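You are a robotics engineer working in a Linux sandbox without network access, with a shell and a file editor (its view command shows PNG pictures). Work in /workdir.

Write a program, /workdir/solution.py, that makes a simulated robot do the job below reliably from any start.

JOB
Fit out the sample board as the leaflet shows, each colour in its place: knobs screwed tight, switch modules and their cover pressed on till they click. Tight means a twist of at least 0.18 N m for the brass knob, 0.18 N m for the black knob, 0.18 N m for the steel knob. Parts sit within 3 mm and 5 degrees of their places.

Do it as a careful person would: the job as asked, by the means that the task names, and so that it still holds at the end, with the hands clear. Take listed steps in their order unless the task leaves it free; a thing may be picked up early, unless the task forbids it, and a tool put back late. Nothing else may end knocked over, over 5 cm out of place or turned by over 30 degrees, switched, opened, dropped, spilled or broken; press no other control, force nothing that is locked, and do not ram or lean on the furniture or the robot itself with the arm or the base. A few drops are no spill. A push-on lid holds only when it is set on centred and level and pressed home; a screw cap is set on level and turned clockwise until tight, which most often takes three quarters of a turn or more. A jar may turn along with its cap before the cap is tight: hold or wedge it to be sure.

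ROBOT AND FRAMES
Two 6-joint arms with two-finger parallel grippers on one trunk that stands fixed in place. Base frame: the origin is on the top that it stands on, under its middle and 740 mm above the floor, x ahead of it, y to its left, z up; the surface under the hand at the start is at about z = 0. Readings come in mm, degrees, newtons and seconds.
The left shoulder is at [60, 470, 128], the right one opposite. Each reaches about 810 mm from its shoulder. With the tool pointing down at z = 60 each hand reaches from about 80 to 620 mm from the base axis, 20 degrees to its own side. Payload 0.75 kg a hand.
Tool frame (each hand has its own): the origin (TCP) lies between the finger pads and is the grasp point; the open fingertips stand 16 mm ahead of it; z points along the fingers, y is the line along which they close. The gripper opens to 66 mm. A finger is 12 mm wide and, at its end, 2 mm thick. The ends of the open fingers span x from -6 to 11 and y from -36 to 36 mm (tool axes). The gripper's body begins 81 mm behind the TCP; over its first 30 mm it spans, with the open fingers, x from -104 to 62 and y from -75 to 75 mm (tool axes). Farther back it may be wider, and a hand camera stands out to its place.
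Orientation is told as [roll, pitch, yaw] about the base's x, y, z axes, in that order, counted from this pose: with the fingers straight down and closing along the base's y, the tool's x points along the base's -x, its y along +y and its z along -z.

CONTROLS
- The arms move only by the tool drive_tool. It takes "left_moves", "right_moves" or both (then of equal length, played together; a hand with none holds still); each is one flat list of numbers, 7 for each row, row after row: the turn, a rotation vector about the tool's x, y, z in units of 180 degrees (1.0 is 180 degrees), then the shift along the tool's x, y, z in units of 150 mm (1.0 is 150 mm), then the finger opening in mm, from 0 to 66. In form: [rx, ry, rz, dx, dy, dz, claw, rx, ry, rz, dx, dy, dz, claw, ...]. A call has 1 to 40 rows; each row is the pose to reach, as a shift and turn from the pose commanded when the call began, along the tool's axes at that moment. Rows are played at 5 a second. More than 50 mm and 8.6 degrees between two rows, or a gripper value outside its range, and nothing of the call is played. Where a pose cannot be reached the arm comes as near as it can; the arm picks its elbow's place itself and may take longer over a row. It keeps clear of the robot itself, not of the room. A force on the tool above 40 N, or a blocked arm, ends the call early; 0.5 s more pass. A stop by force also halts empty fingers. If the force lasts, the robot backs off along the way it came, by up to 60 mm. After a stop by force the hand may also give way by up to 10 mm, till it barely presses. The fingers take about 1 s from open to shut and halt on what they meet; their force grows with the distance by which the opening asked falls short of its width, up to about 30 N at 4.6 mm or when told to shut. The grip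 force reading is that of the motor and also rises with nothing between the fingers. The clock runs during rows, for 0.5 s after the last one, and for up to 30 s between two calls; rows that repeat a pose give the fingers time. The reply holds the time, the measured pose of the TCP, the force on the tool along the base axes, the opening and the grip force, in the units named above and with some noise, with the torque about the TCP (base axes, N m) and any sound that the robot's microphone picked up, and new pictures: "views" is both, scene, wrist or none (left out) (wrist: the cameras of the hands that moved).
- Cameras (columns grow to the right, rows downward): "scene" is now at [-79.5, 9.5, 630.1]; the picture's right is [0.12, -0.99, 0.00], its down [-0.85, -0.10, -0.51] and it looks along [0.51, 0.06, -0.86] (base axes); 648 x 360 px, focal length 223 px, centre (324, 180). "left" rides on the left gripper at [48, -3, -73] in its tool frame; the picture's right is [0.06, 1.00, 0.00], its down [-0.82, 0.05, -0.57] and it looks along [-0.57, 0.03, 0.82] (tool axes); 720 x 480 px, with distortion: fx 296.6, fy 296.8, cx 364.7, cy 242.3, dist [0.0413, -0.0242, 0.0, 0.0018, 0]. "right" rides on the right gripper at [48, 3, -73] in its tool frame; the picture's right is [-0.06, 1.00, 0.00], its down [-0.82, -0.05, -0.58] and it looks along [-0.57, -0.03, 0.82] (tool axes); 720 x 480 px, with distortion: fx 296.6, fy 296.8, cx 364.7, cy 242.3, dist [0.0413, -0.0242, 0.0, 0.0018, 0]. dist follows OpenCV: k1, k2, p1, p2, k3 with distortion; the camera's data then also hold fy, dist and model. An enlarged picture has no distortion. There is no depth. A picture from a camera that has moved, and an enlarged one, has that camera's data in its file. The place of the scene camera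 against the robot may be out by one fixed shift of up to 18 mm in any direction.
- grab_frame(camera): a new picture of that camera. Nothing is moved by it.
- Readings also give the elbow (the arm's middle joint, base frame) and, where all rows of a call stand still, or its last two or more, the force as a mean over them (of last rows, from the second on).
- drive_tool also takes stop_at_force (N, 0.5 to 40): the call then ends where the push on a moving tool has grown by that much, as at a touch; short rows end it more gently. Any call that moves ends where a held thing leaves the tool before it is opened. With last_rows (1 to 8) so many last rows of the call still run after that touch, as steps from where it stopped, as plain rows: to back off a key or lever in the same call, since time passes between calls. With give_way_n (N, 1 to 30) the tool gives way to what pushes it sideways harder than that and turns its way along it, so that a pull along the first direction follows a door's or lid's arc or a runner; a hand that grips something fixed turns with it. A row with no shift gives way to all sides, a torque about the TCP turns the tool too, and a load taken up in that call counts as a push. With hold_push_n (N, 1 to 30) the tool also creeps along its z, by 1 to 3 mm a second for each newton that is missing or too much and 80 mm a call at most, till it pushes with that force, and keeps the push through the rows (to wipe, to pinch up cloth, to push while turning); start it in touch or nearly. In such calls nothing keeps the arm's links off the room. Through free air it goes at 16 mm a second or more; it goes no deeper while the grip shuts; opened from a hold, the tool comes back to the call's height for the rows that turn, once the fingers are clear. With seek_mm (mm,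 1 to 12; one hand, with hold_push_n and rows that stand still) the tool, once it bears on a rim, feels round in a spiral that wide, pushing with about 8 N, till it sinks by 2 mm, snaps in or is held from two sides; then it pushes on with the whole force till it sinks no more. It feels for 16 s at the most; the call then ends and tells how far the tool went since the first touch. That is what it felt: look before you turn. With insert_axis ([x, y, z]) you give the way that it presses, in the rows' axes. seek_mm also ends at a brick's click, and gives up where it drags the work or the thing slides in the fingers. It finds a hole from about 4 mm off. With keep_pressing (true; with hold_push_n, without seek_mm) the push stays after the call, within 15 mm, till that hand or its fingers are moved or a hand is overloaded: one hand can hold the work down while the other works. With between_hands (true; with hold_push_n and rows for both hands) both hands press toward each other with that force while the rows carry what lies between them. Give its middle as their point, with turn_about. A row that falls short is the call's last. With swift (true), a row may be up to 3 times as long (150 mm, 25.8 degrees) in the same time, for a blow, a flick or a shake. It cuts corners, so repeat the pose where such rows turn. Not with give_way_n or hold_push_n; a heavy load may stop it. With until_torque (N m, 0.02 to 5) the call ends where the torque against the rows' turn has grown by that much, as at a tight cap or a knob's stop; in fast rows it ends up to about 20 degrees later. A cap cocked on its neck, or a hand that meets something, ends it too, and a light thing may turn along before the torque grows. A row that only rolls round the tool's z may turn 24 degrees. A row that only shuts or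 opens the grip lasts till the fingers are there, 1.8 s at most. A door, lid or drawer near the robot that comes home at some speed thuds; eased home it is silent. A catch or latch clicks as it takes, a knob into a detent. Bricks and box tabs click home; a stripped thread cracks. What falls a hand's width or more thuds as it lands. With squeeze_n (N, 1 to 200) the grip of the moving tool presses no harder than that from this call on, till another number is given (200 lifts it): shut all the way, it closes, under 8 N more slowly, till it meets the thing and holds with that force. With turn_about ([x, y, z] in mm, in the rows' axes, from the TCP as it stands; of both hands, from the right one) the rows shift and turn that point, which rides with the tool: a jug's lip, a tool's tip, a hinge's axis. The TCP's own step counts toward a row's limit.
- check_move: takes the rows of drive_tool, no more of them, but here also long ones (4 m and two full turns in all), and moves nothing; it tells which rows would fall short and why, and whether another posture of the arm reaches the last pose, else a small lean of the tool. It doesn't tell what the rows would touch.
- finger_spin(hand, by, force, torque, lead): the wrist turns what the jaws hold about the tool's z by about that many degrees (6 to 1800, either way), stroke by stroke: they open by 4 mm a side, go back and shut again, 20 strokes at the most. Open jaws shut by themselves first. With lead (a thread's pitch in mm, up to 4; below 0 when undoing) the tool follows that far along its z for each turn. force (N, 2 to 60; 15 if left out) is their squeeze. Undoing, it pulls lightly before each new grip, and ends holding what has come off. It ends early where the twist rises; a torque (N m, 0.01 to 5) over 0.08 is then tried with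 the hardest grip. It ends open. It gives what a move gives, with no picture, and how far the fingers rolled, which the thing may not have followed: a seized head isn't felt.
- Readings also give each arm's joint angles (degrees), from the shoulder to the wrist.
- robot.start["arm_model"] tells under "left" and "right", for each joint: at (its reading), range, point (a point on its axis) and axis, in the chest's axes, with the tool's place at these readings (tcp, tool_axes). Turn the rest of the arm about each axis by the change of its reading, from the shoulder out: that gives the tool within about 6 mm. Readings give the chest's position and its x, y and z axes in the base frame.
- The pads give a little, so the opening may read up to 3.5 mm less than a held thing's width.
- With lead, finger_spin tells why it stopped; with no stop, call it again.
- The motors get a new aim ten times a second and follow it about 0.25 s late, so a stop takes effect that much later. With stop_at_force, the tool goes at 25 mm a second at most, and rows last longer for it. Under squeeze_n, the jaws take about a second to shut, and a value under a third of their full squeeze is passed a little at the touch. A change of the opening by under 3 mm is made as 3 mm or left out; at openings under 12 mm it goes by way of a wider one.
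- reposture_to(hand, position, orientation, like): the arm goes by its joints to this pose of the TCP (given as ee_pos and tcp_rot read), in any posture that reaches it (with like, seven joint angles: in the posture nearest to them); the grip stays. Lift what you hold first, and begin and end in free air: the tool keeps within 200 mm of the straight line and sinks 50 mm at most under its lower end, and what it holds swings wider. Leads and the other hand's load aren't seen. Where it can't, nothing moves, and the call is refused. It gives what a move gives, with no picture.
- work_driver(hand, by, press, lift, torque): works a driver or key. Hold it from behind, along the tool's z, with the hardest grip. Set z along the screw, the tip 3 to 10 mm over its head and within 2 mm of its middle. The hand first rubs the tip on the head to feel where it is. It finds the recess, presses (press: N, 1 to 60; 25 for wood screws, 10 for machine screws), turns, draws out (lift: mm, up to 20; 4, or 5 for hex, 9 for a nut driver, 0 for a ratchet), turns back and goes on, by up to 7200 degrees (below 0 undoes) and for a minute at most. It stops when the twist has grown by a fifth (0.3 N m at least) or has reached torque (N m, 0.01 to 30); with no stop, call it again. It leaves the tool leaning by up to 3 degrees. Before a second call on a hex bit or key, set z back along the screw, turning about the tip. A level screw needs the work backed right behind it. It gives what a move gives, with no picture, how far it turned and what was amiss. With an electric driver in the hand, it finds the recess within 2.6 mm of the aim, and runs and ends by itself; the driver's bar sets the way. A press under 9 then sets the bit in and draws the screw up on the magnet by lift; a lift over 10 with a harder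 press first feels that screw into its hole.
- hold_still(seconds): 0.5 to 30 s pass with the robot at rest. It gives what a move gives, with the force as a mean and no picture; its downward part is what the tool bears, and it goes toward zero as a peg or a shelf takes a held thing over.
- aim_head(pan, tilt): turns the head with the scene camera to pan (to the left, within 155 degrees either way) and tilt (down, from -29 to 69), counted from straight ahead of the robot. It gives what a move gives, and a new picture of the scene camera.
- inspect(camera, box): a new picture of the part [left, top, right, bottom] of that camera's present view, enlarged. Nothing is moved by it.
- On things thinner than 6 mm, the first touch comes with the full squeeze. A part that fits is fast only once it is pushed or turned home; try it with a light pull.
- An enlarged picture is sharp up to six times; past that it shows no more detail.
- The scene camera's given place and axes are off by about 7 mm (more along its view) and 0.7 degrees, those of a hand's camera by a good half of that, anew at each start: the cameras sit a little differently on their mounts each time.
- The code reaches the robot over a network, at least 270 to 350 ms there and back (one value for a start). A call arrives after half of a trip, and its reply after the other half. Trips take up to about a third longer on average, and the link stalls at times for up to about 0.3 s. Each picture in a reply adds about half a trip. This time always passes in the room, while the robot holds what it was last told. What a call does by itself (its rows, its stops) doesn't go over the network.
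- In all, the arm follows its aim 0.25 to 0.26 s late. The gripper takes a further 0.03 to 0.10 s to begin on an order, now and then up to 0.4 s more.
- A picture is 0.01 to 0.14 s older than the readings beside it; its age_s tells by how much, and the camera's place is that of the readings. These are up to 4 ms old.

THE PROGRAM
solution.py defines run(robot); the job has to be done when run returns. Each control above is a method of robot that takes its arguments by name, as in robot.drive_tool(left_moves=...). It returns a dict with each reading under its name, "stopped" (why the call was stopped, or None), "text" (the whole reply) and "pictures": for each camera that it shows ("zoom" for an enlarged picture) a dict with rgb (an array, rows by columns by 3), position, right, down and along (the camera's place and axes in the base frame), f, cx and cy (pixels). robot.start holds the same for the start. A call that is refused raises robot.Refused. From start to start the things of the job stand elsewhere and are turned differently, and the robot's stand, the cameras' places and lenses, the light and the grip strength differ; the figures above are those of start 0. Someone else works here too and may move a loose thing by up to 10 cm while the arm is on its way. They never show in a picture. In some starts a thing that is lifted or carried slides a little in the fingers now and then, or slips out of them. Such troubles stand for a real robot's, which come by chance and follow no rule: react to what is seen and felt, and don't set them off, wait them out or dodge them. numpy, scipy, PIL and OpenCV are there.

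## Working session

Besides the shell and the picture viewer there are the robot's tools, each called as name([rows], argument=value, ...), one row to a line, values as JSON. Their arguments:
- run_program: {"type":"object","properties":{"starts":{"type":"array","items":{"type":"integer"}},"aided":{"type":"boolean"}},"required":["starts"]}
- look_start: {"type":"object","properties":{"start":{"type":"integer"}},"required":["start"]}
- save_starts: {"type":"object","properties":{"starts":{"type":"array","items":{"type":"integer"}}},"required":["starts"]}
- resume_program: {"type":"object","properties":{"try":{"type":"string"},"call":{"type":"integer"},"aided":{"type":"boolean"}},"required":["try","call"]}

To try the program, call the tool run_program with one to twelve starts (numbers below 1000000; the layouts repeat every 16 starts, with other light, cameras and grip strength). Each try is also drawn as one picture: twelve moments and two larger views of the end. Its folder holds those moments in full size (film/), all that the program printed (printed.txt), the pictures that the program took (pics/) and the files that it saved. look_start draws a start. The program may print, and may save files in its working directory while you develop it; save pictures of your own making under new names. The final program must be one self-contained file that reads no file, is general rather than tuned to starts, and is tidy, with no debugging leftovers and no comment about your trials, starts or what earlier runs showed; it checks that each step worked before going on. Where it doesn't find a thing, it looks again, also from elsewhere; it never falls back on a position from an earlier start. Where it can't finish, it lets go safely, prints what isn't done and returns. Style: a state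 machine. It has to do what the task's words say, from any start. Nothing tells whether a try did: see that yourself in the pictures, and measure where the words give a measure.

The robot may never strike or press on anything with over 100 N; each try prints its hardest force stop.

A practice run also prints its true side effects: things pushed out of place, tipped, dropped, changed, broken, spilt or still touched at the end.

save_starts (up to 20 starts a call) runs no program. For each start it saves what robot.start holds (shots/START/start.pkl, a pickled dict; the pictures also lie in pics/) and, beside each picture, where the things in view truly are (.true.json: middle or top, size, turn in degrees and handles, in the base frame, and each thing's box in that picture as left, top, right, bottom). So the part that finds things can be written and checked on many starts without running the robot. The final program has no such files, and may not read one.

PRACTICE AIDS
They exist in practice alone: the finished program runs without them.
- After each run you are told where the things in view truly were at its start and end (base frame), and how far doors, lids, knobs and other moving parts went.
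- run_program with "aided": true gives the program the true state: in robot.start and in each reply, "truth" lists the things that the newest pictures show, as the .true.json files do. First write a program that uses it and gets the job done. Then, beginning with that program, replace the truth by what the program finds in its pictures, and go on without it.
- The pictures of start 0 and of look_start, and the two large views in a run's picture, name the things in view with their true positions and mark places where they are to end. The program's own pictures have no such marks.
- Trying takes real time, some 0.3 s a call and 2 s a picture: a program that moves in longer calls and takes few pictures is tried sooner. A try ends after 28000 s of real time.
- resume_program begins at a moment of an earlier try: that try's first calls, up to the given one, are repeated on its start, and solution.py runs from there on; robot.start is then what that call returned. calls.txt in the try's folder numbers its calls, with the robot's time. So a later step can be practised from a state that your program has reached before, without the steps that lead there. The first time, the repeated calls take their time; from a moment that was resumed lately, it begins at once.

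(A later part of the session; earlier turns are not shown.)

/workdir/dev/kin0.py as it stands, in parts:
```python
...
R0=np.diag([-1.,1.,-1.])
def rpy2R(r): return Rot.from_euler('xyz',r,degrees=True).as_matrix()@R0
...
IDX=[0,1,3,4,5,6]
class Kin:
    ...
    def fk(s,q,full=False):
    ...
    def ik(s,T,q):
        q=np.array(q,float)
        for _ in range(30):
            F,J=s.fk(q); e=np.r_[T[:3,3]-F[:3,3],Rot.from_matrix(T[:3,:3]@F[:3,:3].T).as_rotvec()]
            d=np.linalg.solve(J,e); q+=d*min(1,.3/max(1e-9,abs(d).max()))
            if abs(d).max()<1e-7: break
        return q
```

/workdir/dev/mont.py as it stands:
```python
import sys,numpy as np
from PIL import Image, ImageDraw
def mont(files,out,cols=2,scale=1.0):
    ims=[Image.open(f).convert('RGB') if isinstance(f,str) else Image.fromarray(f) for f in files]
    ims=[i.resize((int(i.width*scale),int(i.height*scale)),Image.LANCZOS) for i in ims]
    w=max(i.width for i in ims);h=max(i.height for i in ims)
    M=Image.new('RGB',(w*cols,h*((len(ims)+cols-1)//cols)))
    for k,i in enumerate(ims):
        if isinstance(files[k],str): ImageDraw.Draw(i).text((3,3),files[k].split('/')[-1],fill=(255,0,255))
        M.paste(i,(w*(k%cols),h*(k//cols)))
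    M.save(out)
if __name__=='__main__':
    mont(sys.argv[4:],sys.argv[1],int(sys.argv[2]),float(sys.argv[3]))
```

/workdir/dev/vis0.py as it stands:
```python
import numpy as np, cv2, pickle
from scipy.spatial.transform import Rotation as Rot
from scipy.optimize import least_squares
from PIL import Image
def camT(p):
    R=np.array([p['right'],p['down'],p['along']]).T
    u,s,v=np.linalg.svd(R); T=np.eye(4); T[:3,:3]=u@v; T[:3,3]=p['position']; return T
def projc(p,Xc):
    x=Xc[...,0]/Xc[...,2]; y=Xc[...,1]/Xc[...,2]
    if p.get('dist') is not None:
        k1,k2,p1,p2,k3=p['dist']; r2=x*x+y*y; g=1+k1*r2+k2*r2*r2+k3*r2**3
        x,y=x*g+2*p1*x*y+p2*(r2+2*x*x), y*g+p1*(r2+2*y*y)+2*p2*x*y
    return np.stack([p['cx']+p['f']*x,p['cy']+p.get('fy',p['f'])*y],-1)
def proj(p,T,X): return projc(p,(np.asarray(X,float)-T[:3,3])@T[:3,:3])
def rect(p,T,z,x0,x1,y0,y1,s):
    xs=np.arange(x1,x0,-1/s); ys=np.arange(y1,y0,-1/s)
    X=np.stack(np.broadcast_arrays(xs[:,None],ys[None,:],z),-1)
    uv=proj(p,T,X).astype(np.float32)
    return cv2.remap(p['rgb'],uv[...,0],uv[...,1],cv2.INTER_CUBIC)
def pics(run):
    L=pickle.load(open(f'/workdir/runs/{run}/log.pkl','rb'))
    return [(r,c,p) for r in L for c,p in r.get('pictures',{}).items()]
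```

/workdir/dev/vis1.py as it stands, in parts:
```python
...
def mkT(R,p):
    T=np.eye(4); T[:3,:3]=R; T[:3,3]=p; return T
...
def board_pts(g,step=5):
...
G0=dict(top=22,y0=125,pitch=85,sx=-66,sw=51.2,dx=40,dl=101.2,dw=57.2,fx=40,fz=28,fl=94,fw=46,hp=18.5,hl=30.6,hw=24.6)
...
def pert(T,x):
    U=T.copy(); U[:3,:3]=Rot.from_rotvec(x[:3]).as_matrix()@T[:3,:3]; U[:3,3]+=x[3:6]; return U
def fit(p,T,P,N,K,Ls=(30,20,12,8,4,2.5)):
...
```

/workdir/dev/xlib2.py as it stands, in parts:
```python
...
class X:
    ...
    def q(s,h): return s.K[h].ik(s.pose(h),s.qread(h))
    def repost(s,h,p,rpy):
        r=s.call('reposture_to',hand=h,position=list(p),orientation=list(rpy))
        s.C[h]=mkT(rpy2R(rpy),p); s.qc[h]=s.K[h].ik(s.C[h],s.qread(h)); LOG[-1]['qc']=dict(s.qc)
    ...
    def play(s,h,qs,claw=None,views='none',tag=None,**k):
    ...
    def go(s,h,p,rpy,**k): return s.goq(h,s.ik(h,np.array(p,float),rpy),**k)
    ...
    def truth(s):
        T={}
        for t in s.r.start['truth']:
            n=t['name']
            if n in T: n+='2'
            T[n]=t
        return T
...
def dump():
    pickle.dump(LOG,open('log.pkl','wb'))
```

```bash
cd /workdir/dev; cat > plot.py <<'EOF'
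import numpy as np, cv2
def panel(series,title='',W=460,H=300):
    im=np.full((H,W,3),255,np.uint8)
    xs=np.concatenate([np.asarray(s[0],float) for s in series]); ys=np.concatenate([np.asarray(s[1],float) for s in series])
    x0,x1,y0,y1=xs.min(),xs.max()+1e-9,ys.min(),ys.max()+1e-9
    f=lambda x,y:(int(45+(x-x0)/(x1-x0)*(W-55)),int(H-20-(y-y0)/(y1-y0)*(H-40)))
    for t in np.linspace(0,1,5):
        y=y0+t*(y1-y0); cv2.line(im,f(x0,y),f(x1,y),(225,225,225)); cv2.putText(im,f'{y:.2f}',(0,f(x0,y)[1]+3),0,.35,(0,0,0))
        x=x0+t*(x1-x0); cv2.line(im,f(x,y0),f(x,y1),(225,225,225)); cv2.putText(im,f'{x:.1f}',(f(x,y0)[0]-14,H-5),0,.35,(0,0,0))
    C=[(200,0,0),(0,130,0),(0,0,220),(200,130,0),(150,0,150),(0,150,150)]
    for k,s in enumerate(series):
        pts=[f(a,b) for a,b in zip(s[0],s[1])]
        if len(s)<3: cv2.polylines(im,[np.array(pts)],False,C[k%6],1,cv2.LINE_AA)
        for p in pts: cv2.circle(im,p,2,C[k%6],-1)
    cv2.putText(im,title,(50,12),0,.45,(0,0,0)); return im
EOF
cat > m6.py <<'EOF'
from vis1 import *
from kin0 import *
from plot import panel
from mont import mont
G0.update(sw=51.6,dl=101.6,dw=57.6,fz=28.4,hl=30.3,hw=24.4)
P,N,K=board_pts(G0)
def qest(kin,r,h):
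    M=mkT(rpy2R(r[h+'_tcp_rot']),r[h+'_ee_pos']); qr=np.radians(np.array(r[h+'_joint angles'])[IDX])
    def res(q):
        T,J,A,Pj=kin.fk(q,True)
        return np.r_[(T[:3,3]-M[:3,3])/.05,np.degrees(Rot.from_matrix(T[:3,:3]@M[:3,:3].T).as_rotvec())/.05,np.degrees(q-qr)/.035]
    return least_squares(res,qr).x
ims=[]
for s in (1,4):
    L=pickle.load(open(f'../runs/006_start{s}/log.pkl','rb')); h='right'; kin=Kin(L[0]['arm_model'][h])
    B=[t for t in L[0]['truth'] if t['name']=='sample board'][0]['centre']; B=np.array([B[0],B[1],0])
    R=[r for r in L if r['tag']=='ramp']; q=np.degrees([qest(kin,r,h) for r in R]); qc=np.degrees([r['qc'][h] for r in R])
    R2=[r for r in L if r['tag']=='rand']; q2=np.degrees([qest(kin,r,h) for r in R2]); qc2=np.degrees([r['qc'][h] for r in R2])
    qt=[];qct=[];prev=np.eye(4);first=None
    for r in R+R2+[r for r in L if r['tag']=='press']:
        qq=qest(kin,r,h)
        if h in r['pictures']:
            p=r['pictures'][h]; T0=camT(p); T0[:3,3]-=B
            T,n,rms,o=fit(p,T0@prev,P,N,K); 
            if n>150: prev=np.linalg.inv(T0)@T
            M=kin.fk(qq)[0]; M[:3,3]-=B
            if first is None: first=np.linalg.inv(T)@M
            Tt=T@first; Tt[:3,3]+=B; qv=kin.ik(Tt,qq)
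            if r['tag']=='ramp': qt.append(np.degrees(qv)); qct.append(np.degrees(r['qc'][h]))
            if r['tag']!='ramp' and s==1: print(r['tag'],n,'true-read',Tt[:3,3]-B-M[:3,3],np.degrees(qv-qq))
        if r['tag']=='press' and s==1: print('   F',r[h+'_contact_force'],'pos',r[h+'_ee_pos'],'dq',np.degrees(r['qc'][h]-qq))
    qt=np.array(qt);qct=np.array(qct)
    ims+=[panel([(qc[:,j]-qc[0,j],q[:,j]-qc[0,j]),(qct[:,j]-qc[0,j],qt[:,j]-qc[0,j]),(qc2[:,j]-qc[0,j],q2[:,j]-qc[0,j],0)],f's{s} J{j+1}') for j in range(6)]
mont(ims,'/tmp/a.png',3,1)
EOF
python3 m6.py
```

```text
rand 262 true-read [-1.83 -1.12 -3.78] [0.07 0.29 0.29 0.13 0.09 0.05]
rand 264 true-read [-2.37 -0.38 -0.49] [ 0.19 -0.08  0.23  0.08  0.15 -0.04]
rand 242 true-read [0.45 0.69 0.91] [ 0.02  0.01 -0.2  -0.06  0.07  0.05]
rand 263 true-read [-0.48 -2.18 -4.45] [-0.02  0.39  0.26 -0.17  0.16  0.1 ]
rand 238 true-read [ 0.35  0.02 -0.3 ] [ 0.03  0.06 -0.04 -0.16 -0.01  0.09]
rand 270 true-read [ 1.   -0.97 -0.41] [-0.15 -0.    0.09 -0.03 -0.04  0.  ]
rand 245 true-read [-1.76  2.44  0.09] [ 0.37  0.11 -0.21 -0.04 -0.04  0.5 ]
rand 249 true-read [ 0.48 -2.65 -3.53] [-0.22  0.17  0.43  0.01 -0.05  0.01]
press 104 true-read [-0.31 -0.2  -0.33] [ 0.04 -0.05  0.15 -0.07 -0.1   0.02]
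   F [-1.7, -2.6, -0.5] pos [331.8, -56.5, 63.8] dq [-0.06 -0.8  -0.84 -0.07  0.08 -0.26]
   F [-0.9, -3.0, 0.0] pos [332.6, -55.6, 61.6] dq [-0.04 -0.83 -0.44 -0.07 -0.12 -0.25]
   F [0.5, -0.5, 0.1] pos [334.0, -53.6, 60.9] dq [-0.03 -0.69 -0.02 -0.07 -0.05 -0.25]
press 99 true-read [-0.66 -0.23 -0.43] [ 0.06 -0.07  0.21 -0.02 -0.12 -0.02]
   F [0.2, 0.0, 1.3] pos [334.6, -52.9, 57.1] dq [-0.02 -0.76  0.14 -0.06  0.01 -0.25]
   F [0.1, 0.2, 0.5] pos [333.6, -53.6, 53.2] dq [-0.07 -0.59 -0.14 -0.07  0.04 -0.26]
   F [0.5, 0.8, 2.0] pos [333.6, -53.8, 48.5] dq [-0.06 -0.59 -0.27 -0.07  0.21 -0.26]
press 100 true-read [-0.47 -0.18 -0.61] [ 0.04 -0.03  0.17 -0.01 -0.12 -0.04]
   F [0.6, -0.5, 0.9] pos [334.2, -53.3, 45.0] dq [-0.03 -0.68 -0.02 -0.06  0.1  -0.25]
   F [0.1, -1.1, 9.9] pos [334.2, -53.3, 43.9] dq [-0.03 -0.5   0.25 -0.06 -0.36 -0.25]
   F [-1.7, -1.2, 13.5] pos [334.1, -53.3, 43.9] dq [-0.04 -0.01  0.2  -0.08 -0.51 -0.18]
press 85 true-read [-0.42 -0.06 -0.52] [ 0.09 -0.02  0.14 -0.14 -0.13  0.11]
   F [-2.5, -4.4, 17.3] pos [334.1, -53.4, 43.8] dq [-0.03  0.4   0.27 -0.07 -0.82 -0.19]
   F [-4.3, -5.4, 19.0] pos [334.0, -53.4, 43.8] dq [-0.04  0.84  0.31 -0.08 -1.09 -0.19]
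   F [-4.4, -6.9, 21.8] pos [334.0, -53.4, 43.8] dq [-0.04  1.31  0.29 -0.08 -1.29 -0.18]
press 81 true-read [-0.35 -0.22 -0.52] [ 0.02 -0.03  0.15  0.01 -0.11 -0.02]
   F [-7.1, -9.7, 29.0] pos [334.0, -53.4, 43.8] dq [-0.04  1.66  0.48 -0.08 -1.76 -0.19]
press 85 true-read [-0.48  0.1  -0.57] [ 0.08 -0.04  0.19 -0.06 -0.21  0.05]
   F [1.5, 0.5, 5.9] pos [333.3, -55.0, 43.9] dq [-0.01  0.18 -0.94 -0.06  0.59 -0.18]
press 108 true-read [-0.27 -0.24 -0.52] [ 0.03 -0.01  0.13 -0.05 -0.08  0.06]
   F [-0.5, 0.5, -2.0] pos [330.5, -58.9, 69.0] dq [-0.03 -1.65 -1.35 -0.08  0.11 -0.17]
```

View /tmp/a.png

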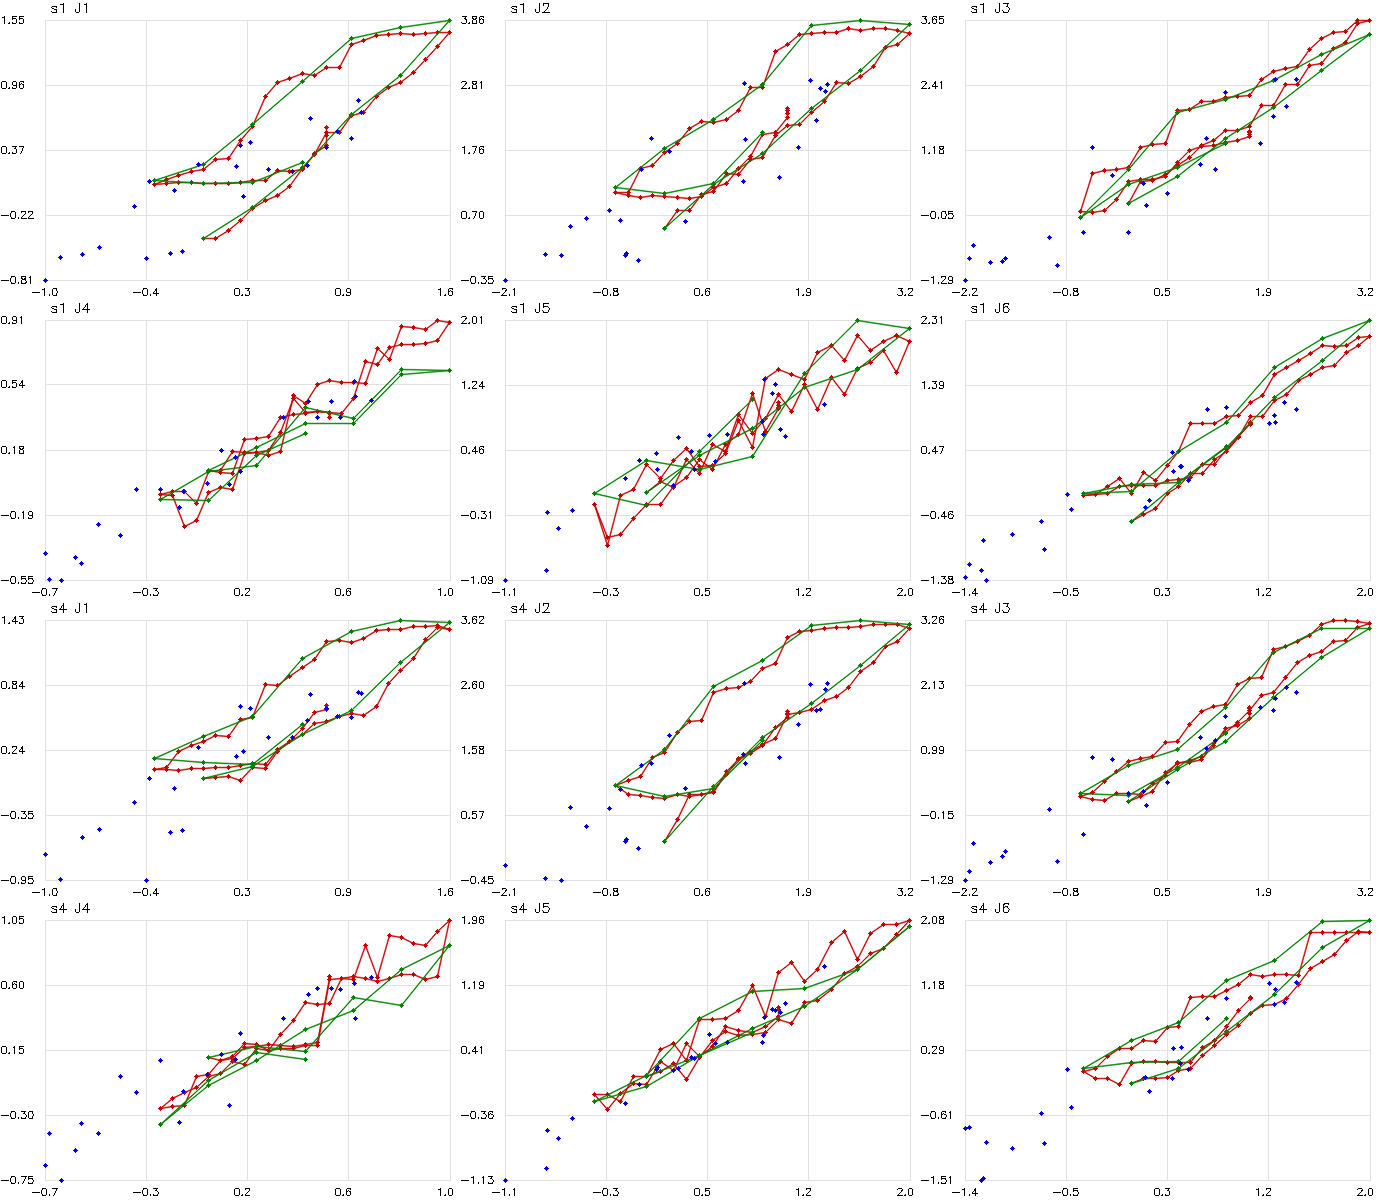

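```bash
cd /workdir/dev; cat > m7.py <<'EOF'
from vis1 import *
from kin0 import *
from plot import panel
from mont import mont
exec(open('m6.py').read().split('ims=[]')[0].split('P,N,K=board_pts(G0)')[1])
s=1
L=pickle.load(open(f'../runs/006_start{s}/log.pkl','rb')); h='right'; kin=Kin(L[0]['arm_model'][h])
R=[r for r in L if r['tag']=='ramp']
for r in R[6:30]+R[-4:]:
    print(r['time_s'],np.degrees(r['qc'][h]-qest(kin,r,h)),r[h+'_joint angles'],r[h+'_ee_pos'],r[h+'_tcp_rot'],np.degrees(r['qc'][h][4]).round(2))
print(np.round(R[8]['args']['right_moves'][:7],5))
EOF
python3 m7.py
```

```text
18.4 [ 0.52 -0.4  -0.3  -0.06  0.15  0.46] [58.7, 24.6, 0.0, 83.5, 0.4, 74.9, 58.8] [294.7, -82.0, 83.0] [-2.4, 1.9, -0.3] 75.07
19.6 [ 0.51 -0.49 -0.23 -0.03 -0.18  0.37] [58.7, 24.9, 0.0, 83.6, 0.4, 75.3, 59.0] [292.9, -83.5, 80.7] [-3.1, 2.3, -0.4] 75.17
20.9 [ 0.43 -0.36 -0.26  0.02  0.14  0.36] [58.9, 24.9, 0.0, 83.8, 0.4, 75.1, 59.1] [291.7, -83.0, 79.5] [-3.1, 2.3, -0.4] 75.27
22.2 [ 0.38 -0.56 -0.11  0.06  0.06  0.25] [59.0, 25.2, 0.0, 83.8, 0.4, 75.3, 59.3] [290.3, -83.3, 76.7] [-3.6, 2.6, -0.5] 75.37
23.4 [ 0.27 -0.56 -0.03  0.11 -0.12  0.06] [59.2, 25.4, 0.0, 83.9, 0.4, 75.6, 59.6] [288.2, -83.9, 75.1] [-4.0, 2.8, -0.6] 75.47
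24.6 [ 0.34 -0.4  -0.26  0.17  0.18  0.16] [59.2, 25.4, 0.0, 84.3, 0.4, 75.4, 59.6] [287.5, -85.0, 73.2] [-4.2, 2.9, -0.6] 75.57
25.9 [ 0.28 -0.45 -0.1   0.13 -0.04  0.03] [59.4, 25.6, 0.0, 84.3, 0.5, 75.7, 59.8] [285.6, -85.4, 71.7] [-4.7, 3.2, -0.8] 75.67
27.2 [ 0.33 -0.46 -0.34 -0.02  0.36  0.05] [59.4, 25.8, 0.0, 84.7, 0.7, 75.4, 59.9] [284.2, -86.0, 68.5] [-4.8, 3.5, -0.9] 75.77
28.5 [ 0.26 -0.61 -0.18  0.04  0.08 -0.06] [59.6, 26.1, 0.0, 84.7, 0.7, 75.8, 60.1] [282.4, -86.9, 66.2] [-5.4, 3.8, -1.0] 75.87
29.8 [ 0.26 -0.43 -0.37 -0.01  0.38 -0.04] [59.7, 26.1, 0.0, 85.1, 0.8, 75.6, 60.2] [281.0, -87.4, 64.7] [-5.5, 4.0, -1.0] 75.97
31.0 [ 0.3  -0.39 -0.26  0.03  0.17 -0.04] [59.7, 26.2, 0.0, 85.1, 0.8, 75.9, 60.3] [279.9, -88.5, 63.7] [-5.9, 4.2, -1.1] 76.07
32.4 [ 0.28 -0.39 -0.38  0.08  0.19  0.04] [59.8, 26.4, 0.0, 85.4, 0.8, 76.0, 60.3] [278.3, -89.8, 61.3] [-6.3, 4.4, -1.1] 76.17
33.6 [ 0.24 -0.54 -0.35  0.13  0.15 -0.06] [59.9, 26.7, 0.0, 85.5, 0.8, 76.1, 60.5] [276.7, -90.7, 58.4] [-6.9, 4.7, -1.2] 76.27
34.9 [ 0.21 -0.43 -0.53  0.16  0.51 -0.05] [60.0, 26.7, 0.0, 85.9, 0.8, 75.9, 60.6] [275.4, -91.1, 56.4] [-7.0, 4.8, -1.2] 76.37
36.1 [ 0.16 -0.44 -0.45  0.1   0.25 -0.07] [60.1, 26.9, 0.0, 85.9, 0.9, 76.2, 60.7] [273.3, -92.1, 55.0] [-7.5, 5.1, -1.3] 76.47
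37.5 [ 0.08 -0.65 -0.6   0.04  0.07 -0.17] [60.1, 26.9, 0.0, 85.9, 0.9, 76.3, 60.7] [273.1, -92.3, 54.7] [-7.6, 5.2, -1.3] 76.37
38.7 [ 0.01 -0.84 -0.56  0.04  0.05 -0.15] [60.1, 27.0, 0.0, 85.7, 0.9, 76.2, 60.6] [274.0, -91.3, 55.3] [-7.4, 5.0, -1.1] 76.27
39.9 [-0.06 -1.   -0.69 -0.02  0.05 -0.24] [60.1, 27.0, 0.0, 85.7, 0.9, 76.1, 60.6] [274.3, -90.9, 55.3] [-7.3, 5.0, -1.1] 76.17
41.1 [-0.15 -1.14 -0.74 -0.07 -0.23 -0.35] [60.1, 27.0, 0.0, 85.6, 0.9, 76.3, 60.6] [274.2, -90.8, 56.1] [-7.3, 5.0, -1.1] 76.07
42.5 [-0.22 -1.33 -0.69  0.07 -0.03 -0.34] [60.1, 27.0, 0.0, 85.4, 0.7, 76.0, 60.5] [275.9, -89.3, 56.6] [-7.0, 4.7, -0.9] 75.97
43.8 [-0.29 -1.42 -0.53 -0.05 -0.31 -0.34] [60.1, 26.9, 0.0, 85.1, 0.8, 76.2, 60.4] [276.4, -88.2, 58.6] [-6.8, 4.6, -0.8] 75.87
45.0 [-0.32 -1.58 -0.65  0.1  -0.33 -0.34] [60.1, 26.9, 0.0, 85.0, 0.6, 76.1, 60.3] [277.5, -88.3, 58.7] [-6.7, 4.4, -0.7] 75.77
46.2 [-0.37 -1.73 -0.75  0.04 -0.1  -0.34] [60.0, 26.9, 0.0, 85.0, 0.6, 75.8, 60.2] [278.5, -87.1, 58.9] [-6.4, 4.2, -0.6] 75.67
47.6 [-0.25 -1.86 -0.77 -0.01 -0.26 -0.14] [59.8, 26.9, 0.0, 84.8, 0.6, 75.8, 59.9] [280.1, -87.4, 59.8] [-6.3, 4.2, -0.5] 75.57
84.1 [ 0.38 -0.68  0.16  0.11  0.04  0.16] [59.1, 25.6, 0.0, 83.7, 0.4, 75.4, 59.5] [289.7, -83.1, 75.0] [-3.8, 2.7, -0.6] 75.47
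87.9 [ 0.3  -0.75  0.13  0.14  0.03  0.17] [59.2, 25.6, 0.0, 83.8, 0.4, 75.5, 59.5] [289.1, -83.0, 74.3] [-3.9, 2.7, -0.5] 75.47
91.7 [ 0.27 -0.79  0.1   0.12  0.01  0.16] [59.2, 25.6, 0.0, 83.8, 0.4, 75.5, 59.5] [288.7, -83.1, 73.8] [-4.0, 2.8, -0.5] 75.47
95.6 [ 0.22 -0.84  0.08  0.14 -0.03  0.14] [59.3, 25.7, 0.0, 83.8, 0.4, 75.5, 59.5] [288.3, -83.2, 73.4] [-4.1, 2.8, -0.5] 75.47
[ 0.    0.    0.    0.01 -0.    0.01 66.  ]
```

```bash
cd /workdir/dev; cat > m8.py <<'EOF'
from vis1 import *
from kin0 import *
exec(open('m6.py').read().split('ims=[]')[0].split('P,N,K=board_pts(G0)')[1])
h='right'; D=[]
for s in (1,4):
    L=pickle.load(open(f'../runs/006_start{s}/log.pkl','rb'));  kin=Kin(L[0]['arm_model'][h])
    R=[r for r in L if r['tag']=='ramp'][:-3]
    D.append((kin,np.array([r['qc'][h] for r in R]),np.array([qest(kin,r,h) for r in R])))
for pq in (0,.5,1,1.5,2):
  for rq in (0,.1,.2,.5,1):
    o=[]
    for kin,qc,q in D:
        Q=[]
        for a in qc:
            T=kin.fk(a)[0]; p=T[:3,3]; e=Rot.from_matrix(T[:3,:3]@R0).as_euler('xyz',degrees=True)
            if pq: p=np.round(p/pq)*pq
            if rq: e=np.round(e/rq)*rq
            Q.append(kin.ik(mkT(rpy2R(e),p),a))
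        d=np.degrees(np.array(Q)-q); o.append(np.diff(d,axis=0).std(0))
    print(pq,rq,o[0],o[1])
kin,qc,q=D[0]
d=np.degrees(np.diff(qc-q,axis=0)); print(np.corrcoef(d.T))
EOF
python3 m8.py
```

```text
0 0 [0.07 0.15 0.16 0.09 0.26 0.1 ] [0.07 0.14 0.12 0.11 0.18 0.12]
0 0.1 [0.07 0.14 0.15 0.09 0.25 0.13] [0.07 0.14 0.12 0.13 0.18 0.12]
0 0.2 [0.08 0.16 0.19 0.14 0.3  0.15] [0.08 0.15 0.14 0.13 0.22 0.14]
0 0.5 [0.11 0.2  0.29 0.24 0.38 0.25] [0.15 0.2  0.21 0.29 0.28 0.25]
0 1 [0.19 0.38 0.53 0.41 0.76 0.35] [0.25 0.27 0.38 0.53 0.55 0.43]
0.5 0 [0.07 0.15 0.17 0.09 0.27 0.11] [0.08 0.14 0.13 0.11 0.18 0.12]
0.5 0.1 [0.07 0.15 0.17 0.09 0.26 0.12] [0.09 0.14 0.14 0.12 0.19 0.13]
0.5 0.2 [0.09 0.16 0.2  0.14 0.3  0.16] [0.09 0.15 0.16 0.13 0.23 0.15]
0.5 0.5 [0.12 0.19 0.28 0.24 0.37 0.26] [0.16 0.2  0.22 0.29 0.28 0.26]
0.5 1 [0.19 0.4  0.58 0.41 0.78 0.35] [0.26 0.28 0.42 0.53 0.58 0.43]
1 0 [0.1  0.17 0.2  0.09 0.28 0.13] [0.09 0.15 0.16 0.11 0.2  0.13]
1 0.1 [0.11 0.16 0.18 0.09 0.26 0.15] [0.09 0.15 0.15 0.13 0.21 0.14]
1 0.2 [0.1  0.18 0.23 0.14 0.31 0.16] [0.1  0.17 0.2  0.13 0.25 0.15]
1 0.5 [0.12 0.19 0.28 0.24 0.37 0.24] [0.15 0.22 0.23 0.29 0.27 0.25]
1 1 [0.22 0.39 0.56 0.41 0.76 0.37] [0.26 0.28 0.41 0.53 0.57 0.43]
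1.5 0 [0.09 0.17 0.24 0.09 0.29 0.12] [0.11 0.19 0.25 0.11 0.23 0.15]
1.5 0.1 [0.09 0.18 0.26 0.09 0.29 0.12] [0.11 0.18 0.23 0.13 0.22 0.15]
1.5 0.2 [0.11 0.17 0.25 0.14 0.32 0.18] [0.12 0.2  0.27 0.13 0.28 0.17]
1.5 0.5 [0.13 0.27 0.38 0.24 0.38 0.26] [0.18 0.22 0.26 0.29 0.27 0.26]
1.5 1 [0.2  0.35 0.56 0.41 0.8  0.36] [0.25 0.26 0.43 0.53 0.6  0.42]
2 0 [0.12 0.24 0.34 0.09 0.29 0.13] [0.15 0.21 0.29 0.12 0.23 0.18]
2 0.1 [0.11 0.25 0.34 0.09 0.28 0.13] [0.16 0.22 0.31 0.13 0.24 0.19]
2 0.2 [0.13 0.24 0.34 0.14 0.31 0.19] [0.15 0.19 0.26 0.14 0.23 0.19]
2 0.5 [0.14 0.23 0.33 0.24 0.35 0.24] [0.2  0.26 0.35 0.29 0.32 0.3 ]
2 1 [0.18 0.51 0.76 0.42 0.83 0.33] [0.24 0.29 0.42 0.53 0.55 0.41]
[[ 1.    0.15 -0.05 -0.12 -0.05  0.69]
 [ 0.15  1.   -0.19  0.22  0.68  0.14]
 [-0.05 -0.19  1.   -0.01 -0.47 -0.03]
 [-0.12  0.22 -0.01  1.    0.23 -0.25]
 [-0.05  0.68 -0.47  0.23  1.    0.07]
 [ 0.69  0.14 -0.03 -0.25  0.07  1.  ]]
```

```bash
cd /workdir/dev; cat > e4.py <<'EOF'
def run(robot):
    x=X(robot); T=x.truth(); B=np.array(T['sample board']['centre'])
    x.repost('left',[300,520,280],[0,0,0]); x.repost('right',[300,-520,280],[0,0,0])
    h='right'
    x.go(h,[B[0]-60,B[1]-110,200],[0,0,0])
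    x.go(h,[B[0]-60,B[1]-110,110],[0,0,0],hold=4)
    q0=x.qc[h].copy()
    for j,st in ((4,.04),(3,.04),(0,.04),(1,.08),(2,.08)):
        for k in list(range(0,30))+([29-2*i for i in range(16)] if j in(3,4) else []):
            q=q0.copy(); q[j]+=np.radians(st*k)
            x.play(h,[q]*2,tag=f'j{j}')
        x.play(h,[q0]*3)
    dump()
EOF
cat kin0.py xlib2.py e4.py > ../solution.py; cat > m9.py <<'EOF'
from vis1 import *
from kin0 import *
from plot import panel
from mont import mont
import sys,glob
exec(open('m6.py').read().split('ims=[]')[0].split('P,N,K=board_pts(G0)')[1])
h='right'; ims=[]
for f in sorted(glob.glob('../runs/007_*/log.pkl')):
    L=pickle.load(open(f,'rb'));  kin=Kin(L[0]['arm_model'][h])
    for j in (4,3,0,1,2):
        R=[r for r in L if r['tag']==f'j{j}']; q=np.degrees([qest(kin,r,h) for r in R]); qc=np.degrees([r['qc'][h] for r in R])
        ims.append(panel([(qc[:,j]-qc[0,j],q[:,k]-q[0,k]) for k in range(6)],f'cmd J{j+1}'))
    ims.append(ims[-1]*0)
mont(ims,'/tmp/a.png',3,1)
EOF
```

```text
(no output)
```

run_program(starts=[1], aided=true)

```text
start 1: the program ran to its end; ended at 241 s after 191 calls; force stops 0; side effects: none; picture: runs/007_start1/film.png
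truly, at the start (base frame, mm): marble sample middle [397.0, -199.0, 10.0], turned -50.0 degrees; granite sample middle [148.0, -32.0, 10.0], turned 162.0 degrees; limestone sample middle [209.0, -205.0, 10.0], turned -153.0 degrees; terrazzo sample middle [425.0, -354.0, 10.0], turned -59.0 degrees; blue door sample middle [345.0, 407.0, 9.0], turned 38.0 degrees; white door sample middle [103.0, 68.0, 9.0], turned 3.0 degrees; green door sample middle [307.0, 291.0, 9.0], turned -109.0 degrees; brass knob middle [562.0, 418.0, 13.0], turned -32.0 degrees; black knob middle [412.0, 247.0, 13.0], turned 76.0 degrees; steel knob middle [166.0, 295.0, 13.0], turned -97.0 degrees; switch module middle [473.0, -219.0, 14.0], turned 143.0 degrees; switch module middle [321.0, -235.0, 14.0], turned -145.0 degrees; switch cover middle [261.0, -350.0, 5.0], turned 169.0 degrees; sample board middle [360.0, 35.0, 23.0], turned -90.0 degrees; leaflet middle [604.0, 56.0, 133.0], turned -92.0 degrees
truly, at the end (base frame, mm): marble sample middle [397.0, -199.0, 10.0], turned -50.0 degrees; granite sample middle [148.0, -32.0, 10.0], turned 162.0 degrees; limestone sample middle [209.0, -205.0, 10.0], turned -153.0 degrees; terrazzo sample middle [425.0, -354.0, 10.0], turned -59.0 degrees; blue door sample middle [345.0, 407.0, 9.0], turned 38.0 degrees; white door sample middle [103.0, 68.0, 9.0], turned 3.0 degrees; green door sample middle [307.0, 291.0, 9.0], turned -109.0 degrees; brass knob middle [562.0, 418.0, 13.0], turned -32.0 degrees; black knob middle [412.0, 247.0, 13.0], turned 76.0 degrees; steel knob middle [166.0, 295.0, 13.0], turned -97.0 degrees; switch module middle [473.0, -219.0, 14.0], turned 143.0 degrees; switch module middle [321.0, -235.0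, 14.0], turned -145.0 degrees; switch cover middle [261.0, -350.0, 5.0], turned 169.0 degrees; sample board middle [360.0, 35.0, 23.0], turned -90.0 degrees; leaflet middle [604.0, 56.0, 133.0], turned -92.0 degrees
```

```bash
cd /workdir/dev; python3 m9.py
```

```text
(no output)
```

View /tmp/a.png

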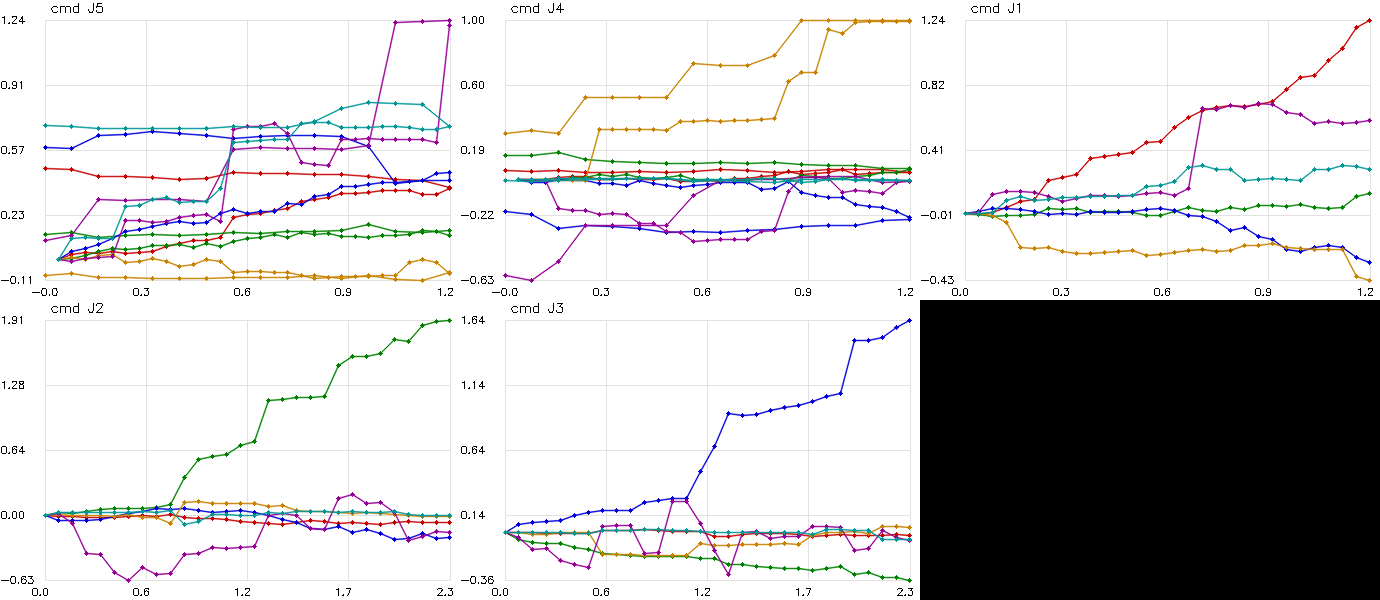

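```bash
cd /workdir/dev; cat > e5.py <<'EOF'
def run(robot):
    x=X(robot); 
    x.repost('right',[300,-420,280],[0,0,0])
    h='right'
    x.go(h,[300,-120,200],[0,0,0])
    x.go(h,[300,-120,130],[0,0,0],hold=4)
    q0=x.qc[h].copy(); w=np.radians([0,0,0,0,0,1.])
    for m,pat in enumerate(([0]*7,[1.2,-1.2,1.2,0,0],[3,0,0])):
      for j,st in ((4,.06),(2,.1)):
        for k in list(range(0,20)):
            q=q0.copy(); q[j]+=np.radians(st*k)
            x.play(h,[q+w*a for a in pat],tag=f'j{j}m{m}')
        x.play(h,[q0]*3)
    dump()
EOF
cat kin0.py xlib2.py e5.py > ../solution.py; sed -i "s/007_/008_/; s/for j in (4,3,0,1,2):/for j,m in [(j,m) for j in (4,2) for m in range(3)]:/; s/f'j{j}'/f'j{j}m{m}'/; /ims\[-1\]/d" m9.py
```

```text
(no output)
```

run_program(starts=[1])

```text
start 1: the program ran to its end; ended at 234 s after 129 calls; force stops 0; side effects: none; picture: runs/008_start1/film.png
truly, at the start (base frame, mm): marble sample middle [397.0, -199.0, 10.0], turned -50.0 degrees; granite sample middle [148.0, -32.0, 10.0], turned 162.0 degrees; limestone sample middle [209.0, -205.0, 10.0], turned -153.0 degrees; terrazzo sample middle [425.0, -354.0, 10.0], turned -59.0 degrees; blue door sample middle [345.0, 407.0, 9.0], turned 38.0 degrees; white door sample middle [103.0, 68.0, 9.0], turned 3.0 degrees; green door sample middle [307.0, 291.0, 9.0], turned -109.0 degrees; brass knob middle [562.0, 418.0, 13.0], turned -32.0 degrees; black knob middle [412.0, 247.0, 13.0], turned 76.0 degrees; steel knob middle [166.0, 295.0, 13.0], turned -97.0 degrees; switch module middle [473.0, -219.0, 14.0], turned 143.0 degrees; switch module middle [321.0, -235.0, 14.0], turned -145.0 degrees; switch cover middle [261.0, -350.0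, 5.0], turned 169.0 degrees; sample board middle [360.0, 35.0, 23.0], turned -90.0 degrees; leaflet middle [604.0, 56.0, 133.0], turned -92.0 degrees
truly, at the end (base frame, mm): marble sample middle [397.0, -199.0, 10.0], turned -50.0 degrees; granite sample middle [148.0, -32.0, 10.0], turned 162.0 degrees; limestone sample middle [209.0, -205.0, 10.0], turned -153.0 degrees; terrazzo sample middle [425.0, -354.0, 10.0], turned -59.0 degrees; blue door sample middle [345.0, 407.0, 9.0], turned 38.0 degrees; white door sample middle [103.0, 68.0, 9.0], turned 3.0 degrees; green door sample middle [307.0, 291.0, 9.0], turned -109.0 degrees; brass knob middle [562.0, 418.0, 13.0], turned -32.0 degrees; black knob middle [412.0, 247.0, 13.0], turned 76.0 degrees; steel knob middle [166.0, 295.0, 13.0], turned -97.0 degrees; switch module middle [473.0, -219.0, 14.0], turned 143.0 degrees; switch module middle [321.0, -235.0, 14.0], turned -145.0 degrees; switch cover middle [261.0, -350.0, 5.0], turned 169.0 degrees; sample board middle [360.0, 35.0, 23.0], turned -90.0 degrees; leaflet middle [604.0, 56.0, 133.0], turned -92.0 degrees
```

```bash
cd /workdir/dev; python3 m9.py
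```

```text
(no output)
```

View /tmp/a.png

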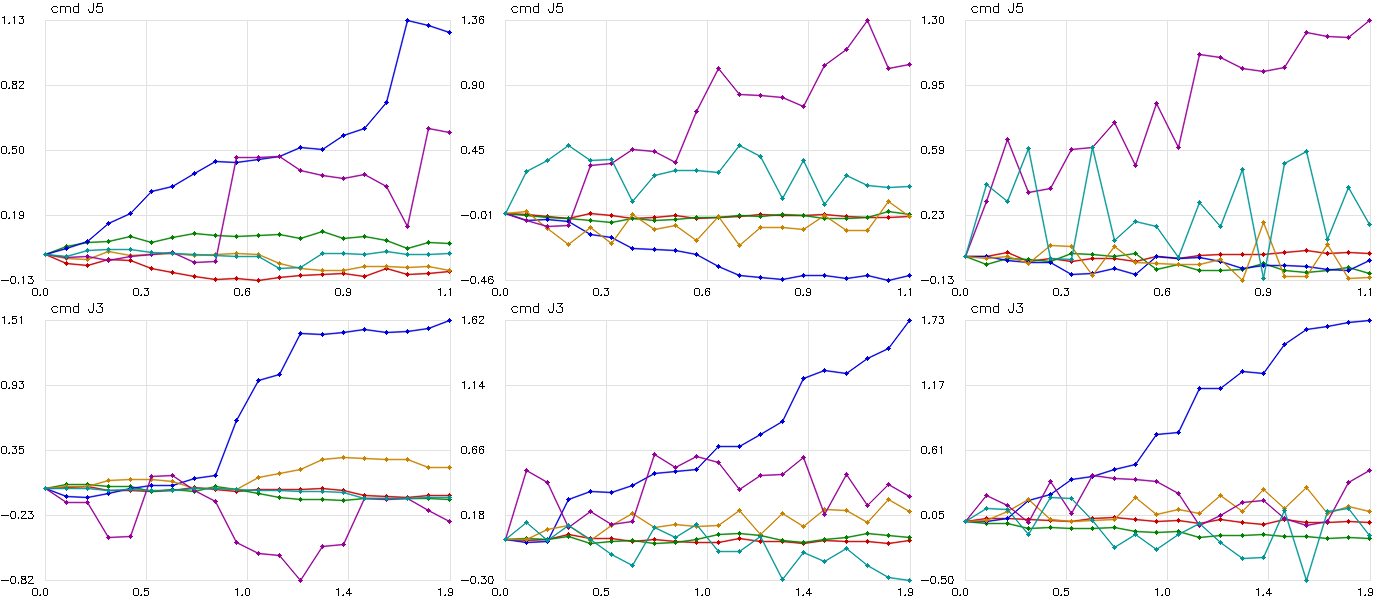

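```bash
cd /workdir/dev; cat > m10.py <<'EOF'
from vis1 import *
from kin0 import *
import glob
from plot import panel
from mont import mont
X=[];Y=[];S=[]
for f in glob.glob('../runs/005_*/log.pkl'):
    L=pickle.load(open(f,'rb'))
    for r in L:
        if 'qs' not in r or len(r['qs'])<4 or r['tag']=='finger': continue
        h=r['hand']; kin=Kin(L[0]['arm_model'][h]); M=mkT(rpy2R(r[h+'_tcp_rot']),r[h+'_ee_pos']); q=kin.ik(M,r['qc'][h])
        T,J,A,P=kin.fk(q,True); rad=lambda p:np.cross(A[1],[0,0,1])@(p-P[1])/1000
        X.append([rad(P[2]),rad(P[4])-rad(P[2]),rad(T[:3,3])]); Y.append(np.degrees(r['qc'][h]-q)); d=np.degrees(r['qs'][-1]-r['qs'][0]); S.append(np.sign(d)*(abs(d)>2))
X=np.array(X);Y=np.array(Y);S=np.array(S); ims=[]
for j in range(6):
    ser=[]
    for sg in(1,-1):
        m=S[:,j]==sg; k=2 if j!=2 else 1; A=np.c_[np.ones(m.sum()),X[m,k]]; c=np.linalg.lstsq(A,Y[m,j],rcond=None)[0]
        print(j+1,sg,m.sum(),c,'mean',Y[m,j].mean().round(2),'sd',(Y[m,j]-A@c).std().round(2)); ser.append((X[m,2],Y[m,j],0))
    ims.append(panel(ser,f'J{j+1} lag vs reach'))
mont(ims,'/tmp/a.png',3,1)
L=pickle.load(open('../runs/006_start1/log.pkl','rb'))
for r in L[-4:-2]: print(r['call'],r['time_s'],r['right_ee_pos'],r['args'].get('position'))
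# stiffness
h='right'
for s in (1,4):
  L=pickle.load(open(f'../runs/006_start{s}/log.pkl','rb')); kin=Kin(L[0]['arm_model'][h]); D=[];Tq=[]
  for r in L:
    if r['tag']=='press' and r[h+'_contact_force'][2]>8:
        q=kin.ik(mkT(rpy2R(r[h+'_tcp_rot']),r[h+'_ee_pos']),r['qc'][h]); T,J=kin.fk(q); J=J.copy(); J[:3]+=np.cross(J[3:].T,T[:3,2]*16).T
        D.append(np.degrees(r['qc'][h]-q)); Tq.append(-J[:3].T@r[h+'_contact_force']/1000); print(s,D[-1],Tq[-1],r[h+'_ft_torque'])
EOF
python3 m10.py
cat > m11.py <<'EOF'
from vis1 import *
from mont import mont
P=pics('004_start0'); ims=[]
def pose(p,uv,X):
    T0=camT(p); f=lambda x:(proj(p,pert(T0,x),X)-np.array(uv)-.5).ravel()
    o=least_squares(f,np.zeros(6),x_scale=[.003]*3+[1]*3); print('res',abs(o.fun).max().round(2)); return pert(T0,o.x)
def hit(p,T,uv,z):
    o=least_squares(lambda x:proj(p,T,np.r_[x,z])-np.array(uv)-.5,T[:2,3]); return o.x
p=P[14][2]; c=np.array([403,-233,10.]); X=c+np.array([[-51,-27,0],[-51,27,0],[51,27,0],[51,-27,0]])
T=pose(p,[(256,24),(420,0),(420,248),(320,259)],X); print('cover window',[hit(p,T,u,10)-c[:2] for u in [(301,66),(384,54),(395,235),(338,240)]])
p=P[27][2]; c=np.array([264,321,18.]); X=c+np.array([[-50,-28,0],[-50,28,0],[50,28,0],[50,-28,0]])
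T=pose(p,[(330,9),(502,31),(429,264),(323,253)],X); print('door hole',[hit(p,T,u,18)-c[:2] for u in [(400,118),(391.5,118),(408.5,118)]])
ims=[cv2.resize(P[8][2]['rgb'][110:220,260:370],None,fx=5,fy=5,interpolation=cv2.INTER_CUBIC),cv2.resize(P[21][2]['rgb'][295:395,325:475],None,fx=5,fy=5,interpolation=cv2.INTER_CUBIC),cv2.resize(P[6][2]['rgb'][130:230,250:380],None,fx=5,fy=5,interpolation=cv2.INTER_CUBIC),cv2.resize(P[2][2]['rgb'][170:250,170:250],None,fx=7,fy=7,interpolation=cv2.INTER_CUBIC)]
mont([(255*(a/255.)**.7).astype(np.uint8) for a in ims],'/tmp/b.png',2,1)
EOF
python3 m11.py
```

```text
1 1 49 [ 0.36 -0.42] mean 0.2 sd 0.25
1 -1 70 [-0.57  0.81] mean -0.26 sd 0.25
2 1 60 [ 0.14 -0.97] mean -0.29 sd 0.3
2 -1 55 [ 0.57 -5.17] mean -1.26 sd 0.24
3 1 66 [-2.34  7.56] mean -0.11 sd 0.32
3 -1 64 [ 0.91 -7.07] mean -1.19 sd 0.51
4 1 21 [0.12 0.1 ] mean 0.16 sd 0.1
4 -1 22 [ 0.13 -0.53] mean -0.09 sd 0.12
5 1 59 [-0.17  0.78] mean 0.14 sd 0.29
5 -1 59 [-0.26  0.38] mean -0.13 sd 0.28
6 1 66 [ 0.34 -0.02] mean 0.33 sd 0.27
6 -1 67 [-0.52  0.42] mean -0.35 sd 0.26
drive_tool 148.7 [330.5, -58.9, 69.0] None
reposture_to 149.9 [331.0, -58.0, 73.5] [np.float64(335.0), np.float64(-53.0), 95]
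1 [-0.03 -0.51  0.28 -0.06 -0.4  -0.21] [ 0.34  4.85  2.51  0.14 -0.21 -0.  ] [-0.1, 0.03, -0.01]
1 [-0.04  0.02  0.15 -0.06 -0.44 -0.22] [-0.38  6.54  3.19 -0.16 -0.43  0.  ] [-0.14, 0.05, -0.05]
1 [-0.05  0.41  0.26 -0.03 -0.8  -0.24] [ 0.16  8.12  3.28  0.06 -1.1  -0.  ] [-0.14, 0.07, -0.02]
1 [-0.05  0.86  0.27 -0.06 -1.04 -0.23] [-0.31  8.79  3.19 -0.13 -1.48  0.  ] [-0.21, 0.06, -0.03]
1 [-0.04  1.31  0.29 -0.09 -1.29 -0.21] [ 0.06 10.05  3.58  0.02 -1.74 -0.  ] [-0.16, 0.09, -0.02]
1 [-0.05  1.7   0.4  -0.05 -1.66 -0.23] [-0.3  13.26  4.41 -0.13 -2.54  0.  ] [-0.31, 0.11, -0.08]
4 [-0.12 -0.29  0.14  0.04 -0.3  -0.14] [-0.05  3.49  1.91 -0.02 -0.18 -0.  ] [-0.05, 0.09, 0.01]
4 [-0.11  0.12  0.34 -0.02 -0.82 -0.1 ] [ 0.03  6.09  2.68  0.01 -0.79 -0.  ] [-0.11, 0.19, 0.03]
4 [-0.11  0.61  0.42  0.   -1.03 -0.11] [ 0.46  7.87  3.03  0.2  -1.33 -0.  ] [-0.11, 0.25, 0.05]
4 [-0.16  1.08  0.48  0.02 -1.2  -0.17] [-0.06  9.43  3.62 -0.03 -1.58 -0.  ] [-0.21, 0.33, 0.08]
4 [-0.12  1.5   0.66 -0.1  -1.63 -0.07] [ 0.24 12.09  4.43  0.1  -2.17 -0.  ] [-0.28, 0.4, 0.09]
res 0.26
cover window [array([-37.74, -15.23]), array([-37.81,  14.42]), array([40.71, 14.29]), array([ 39.8 , -15.13])]
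res 0.07
door hole [array([-20.23,   0.02]), array([-19.88,  -3.21]), array([-20.58,   3.24])]
```

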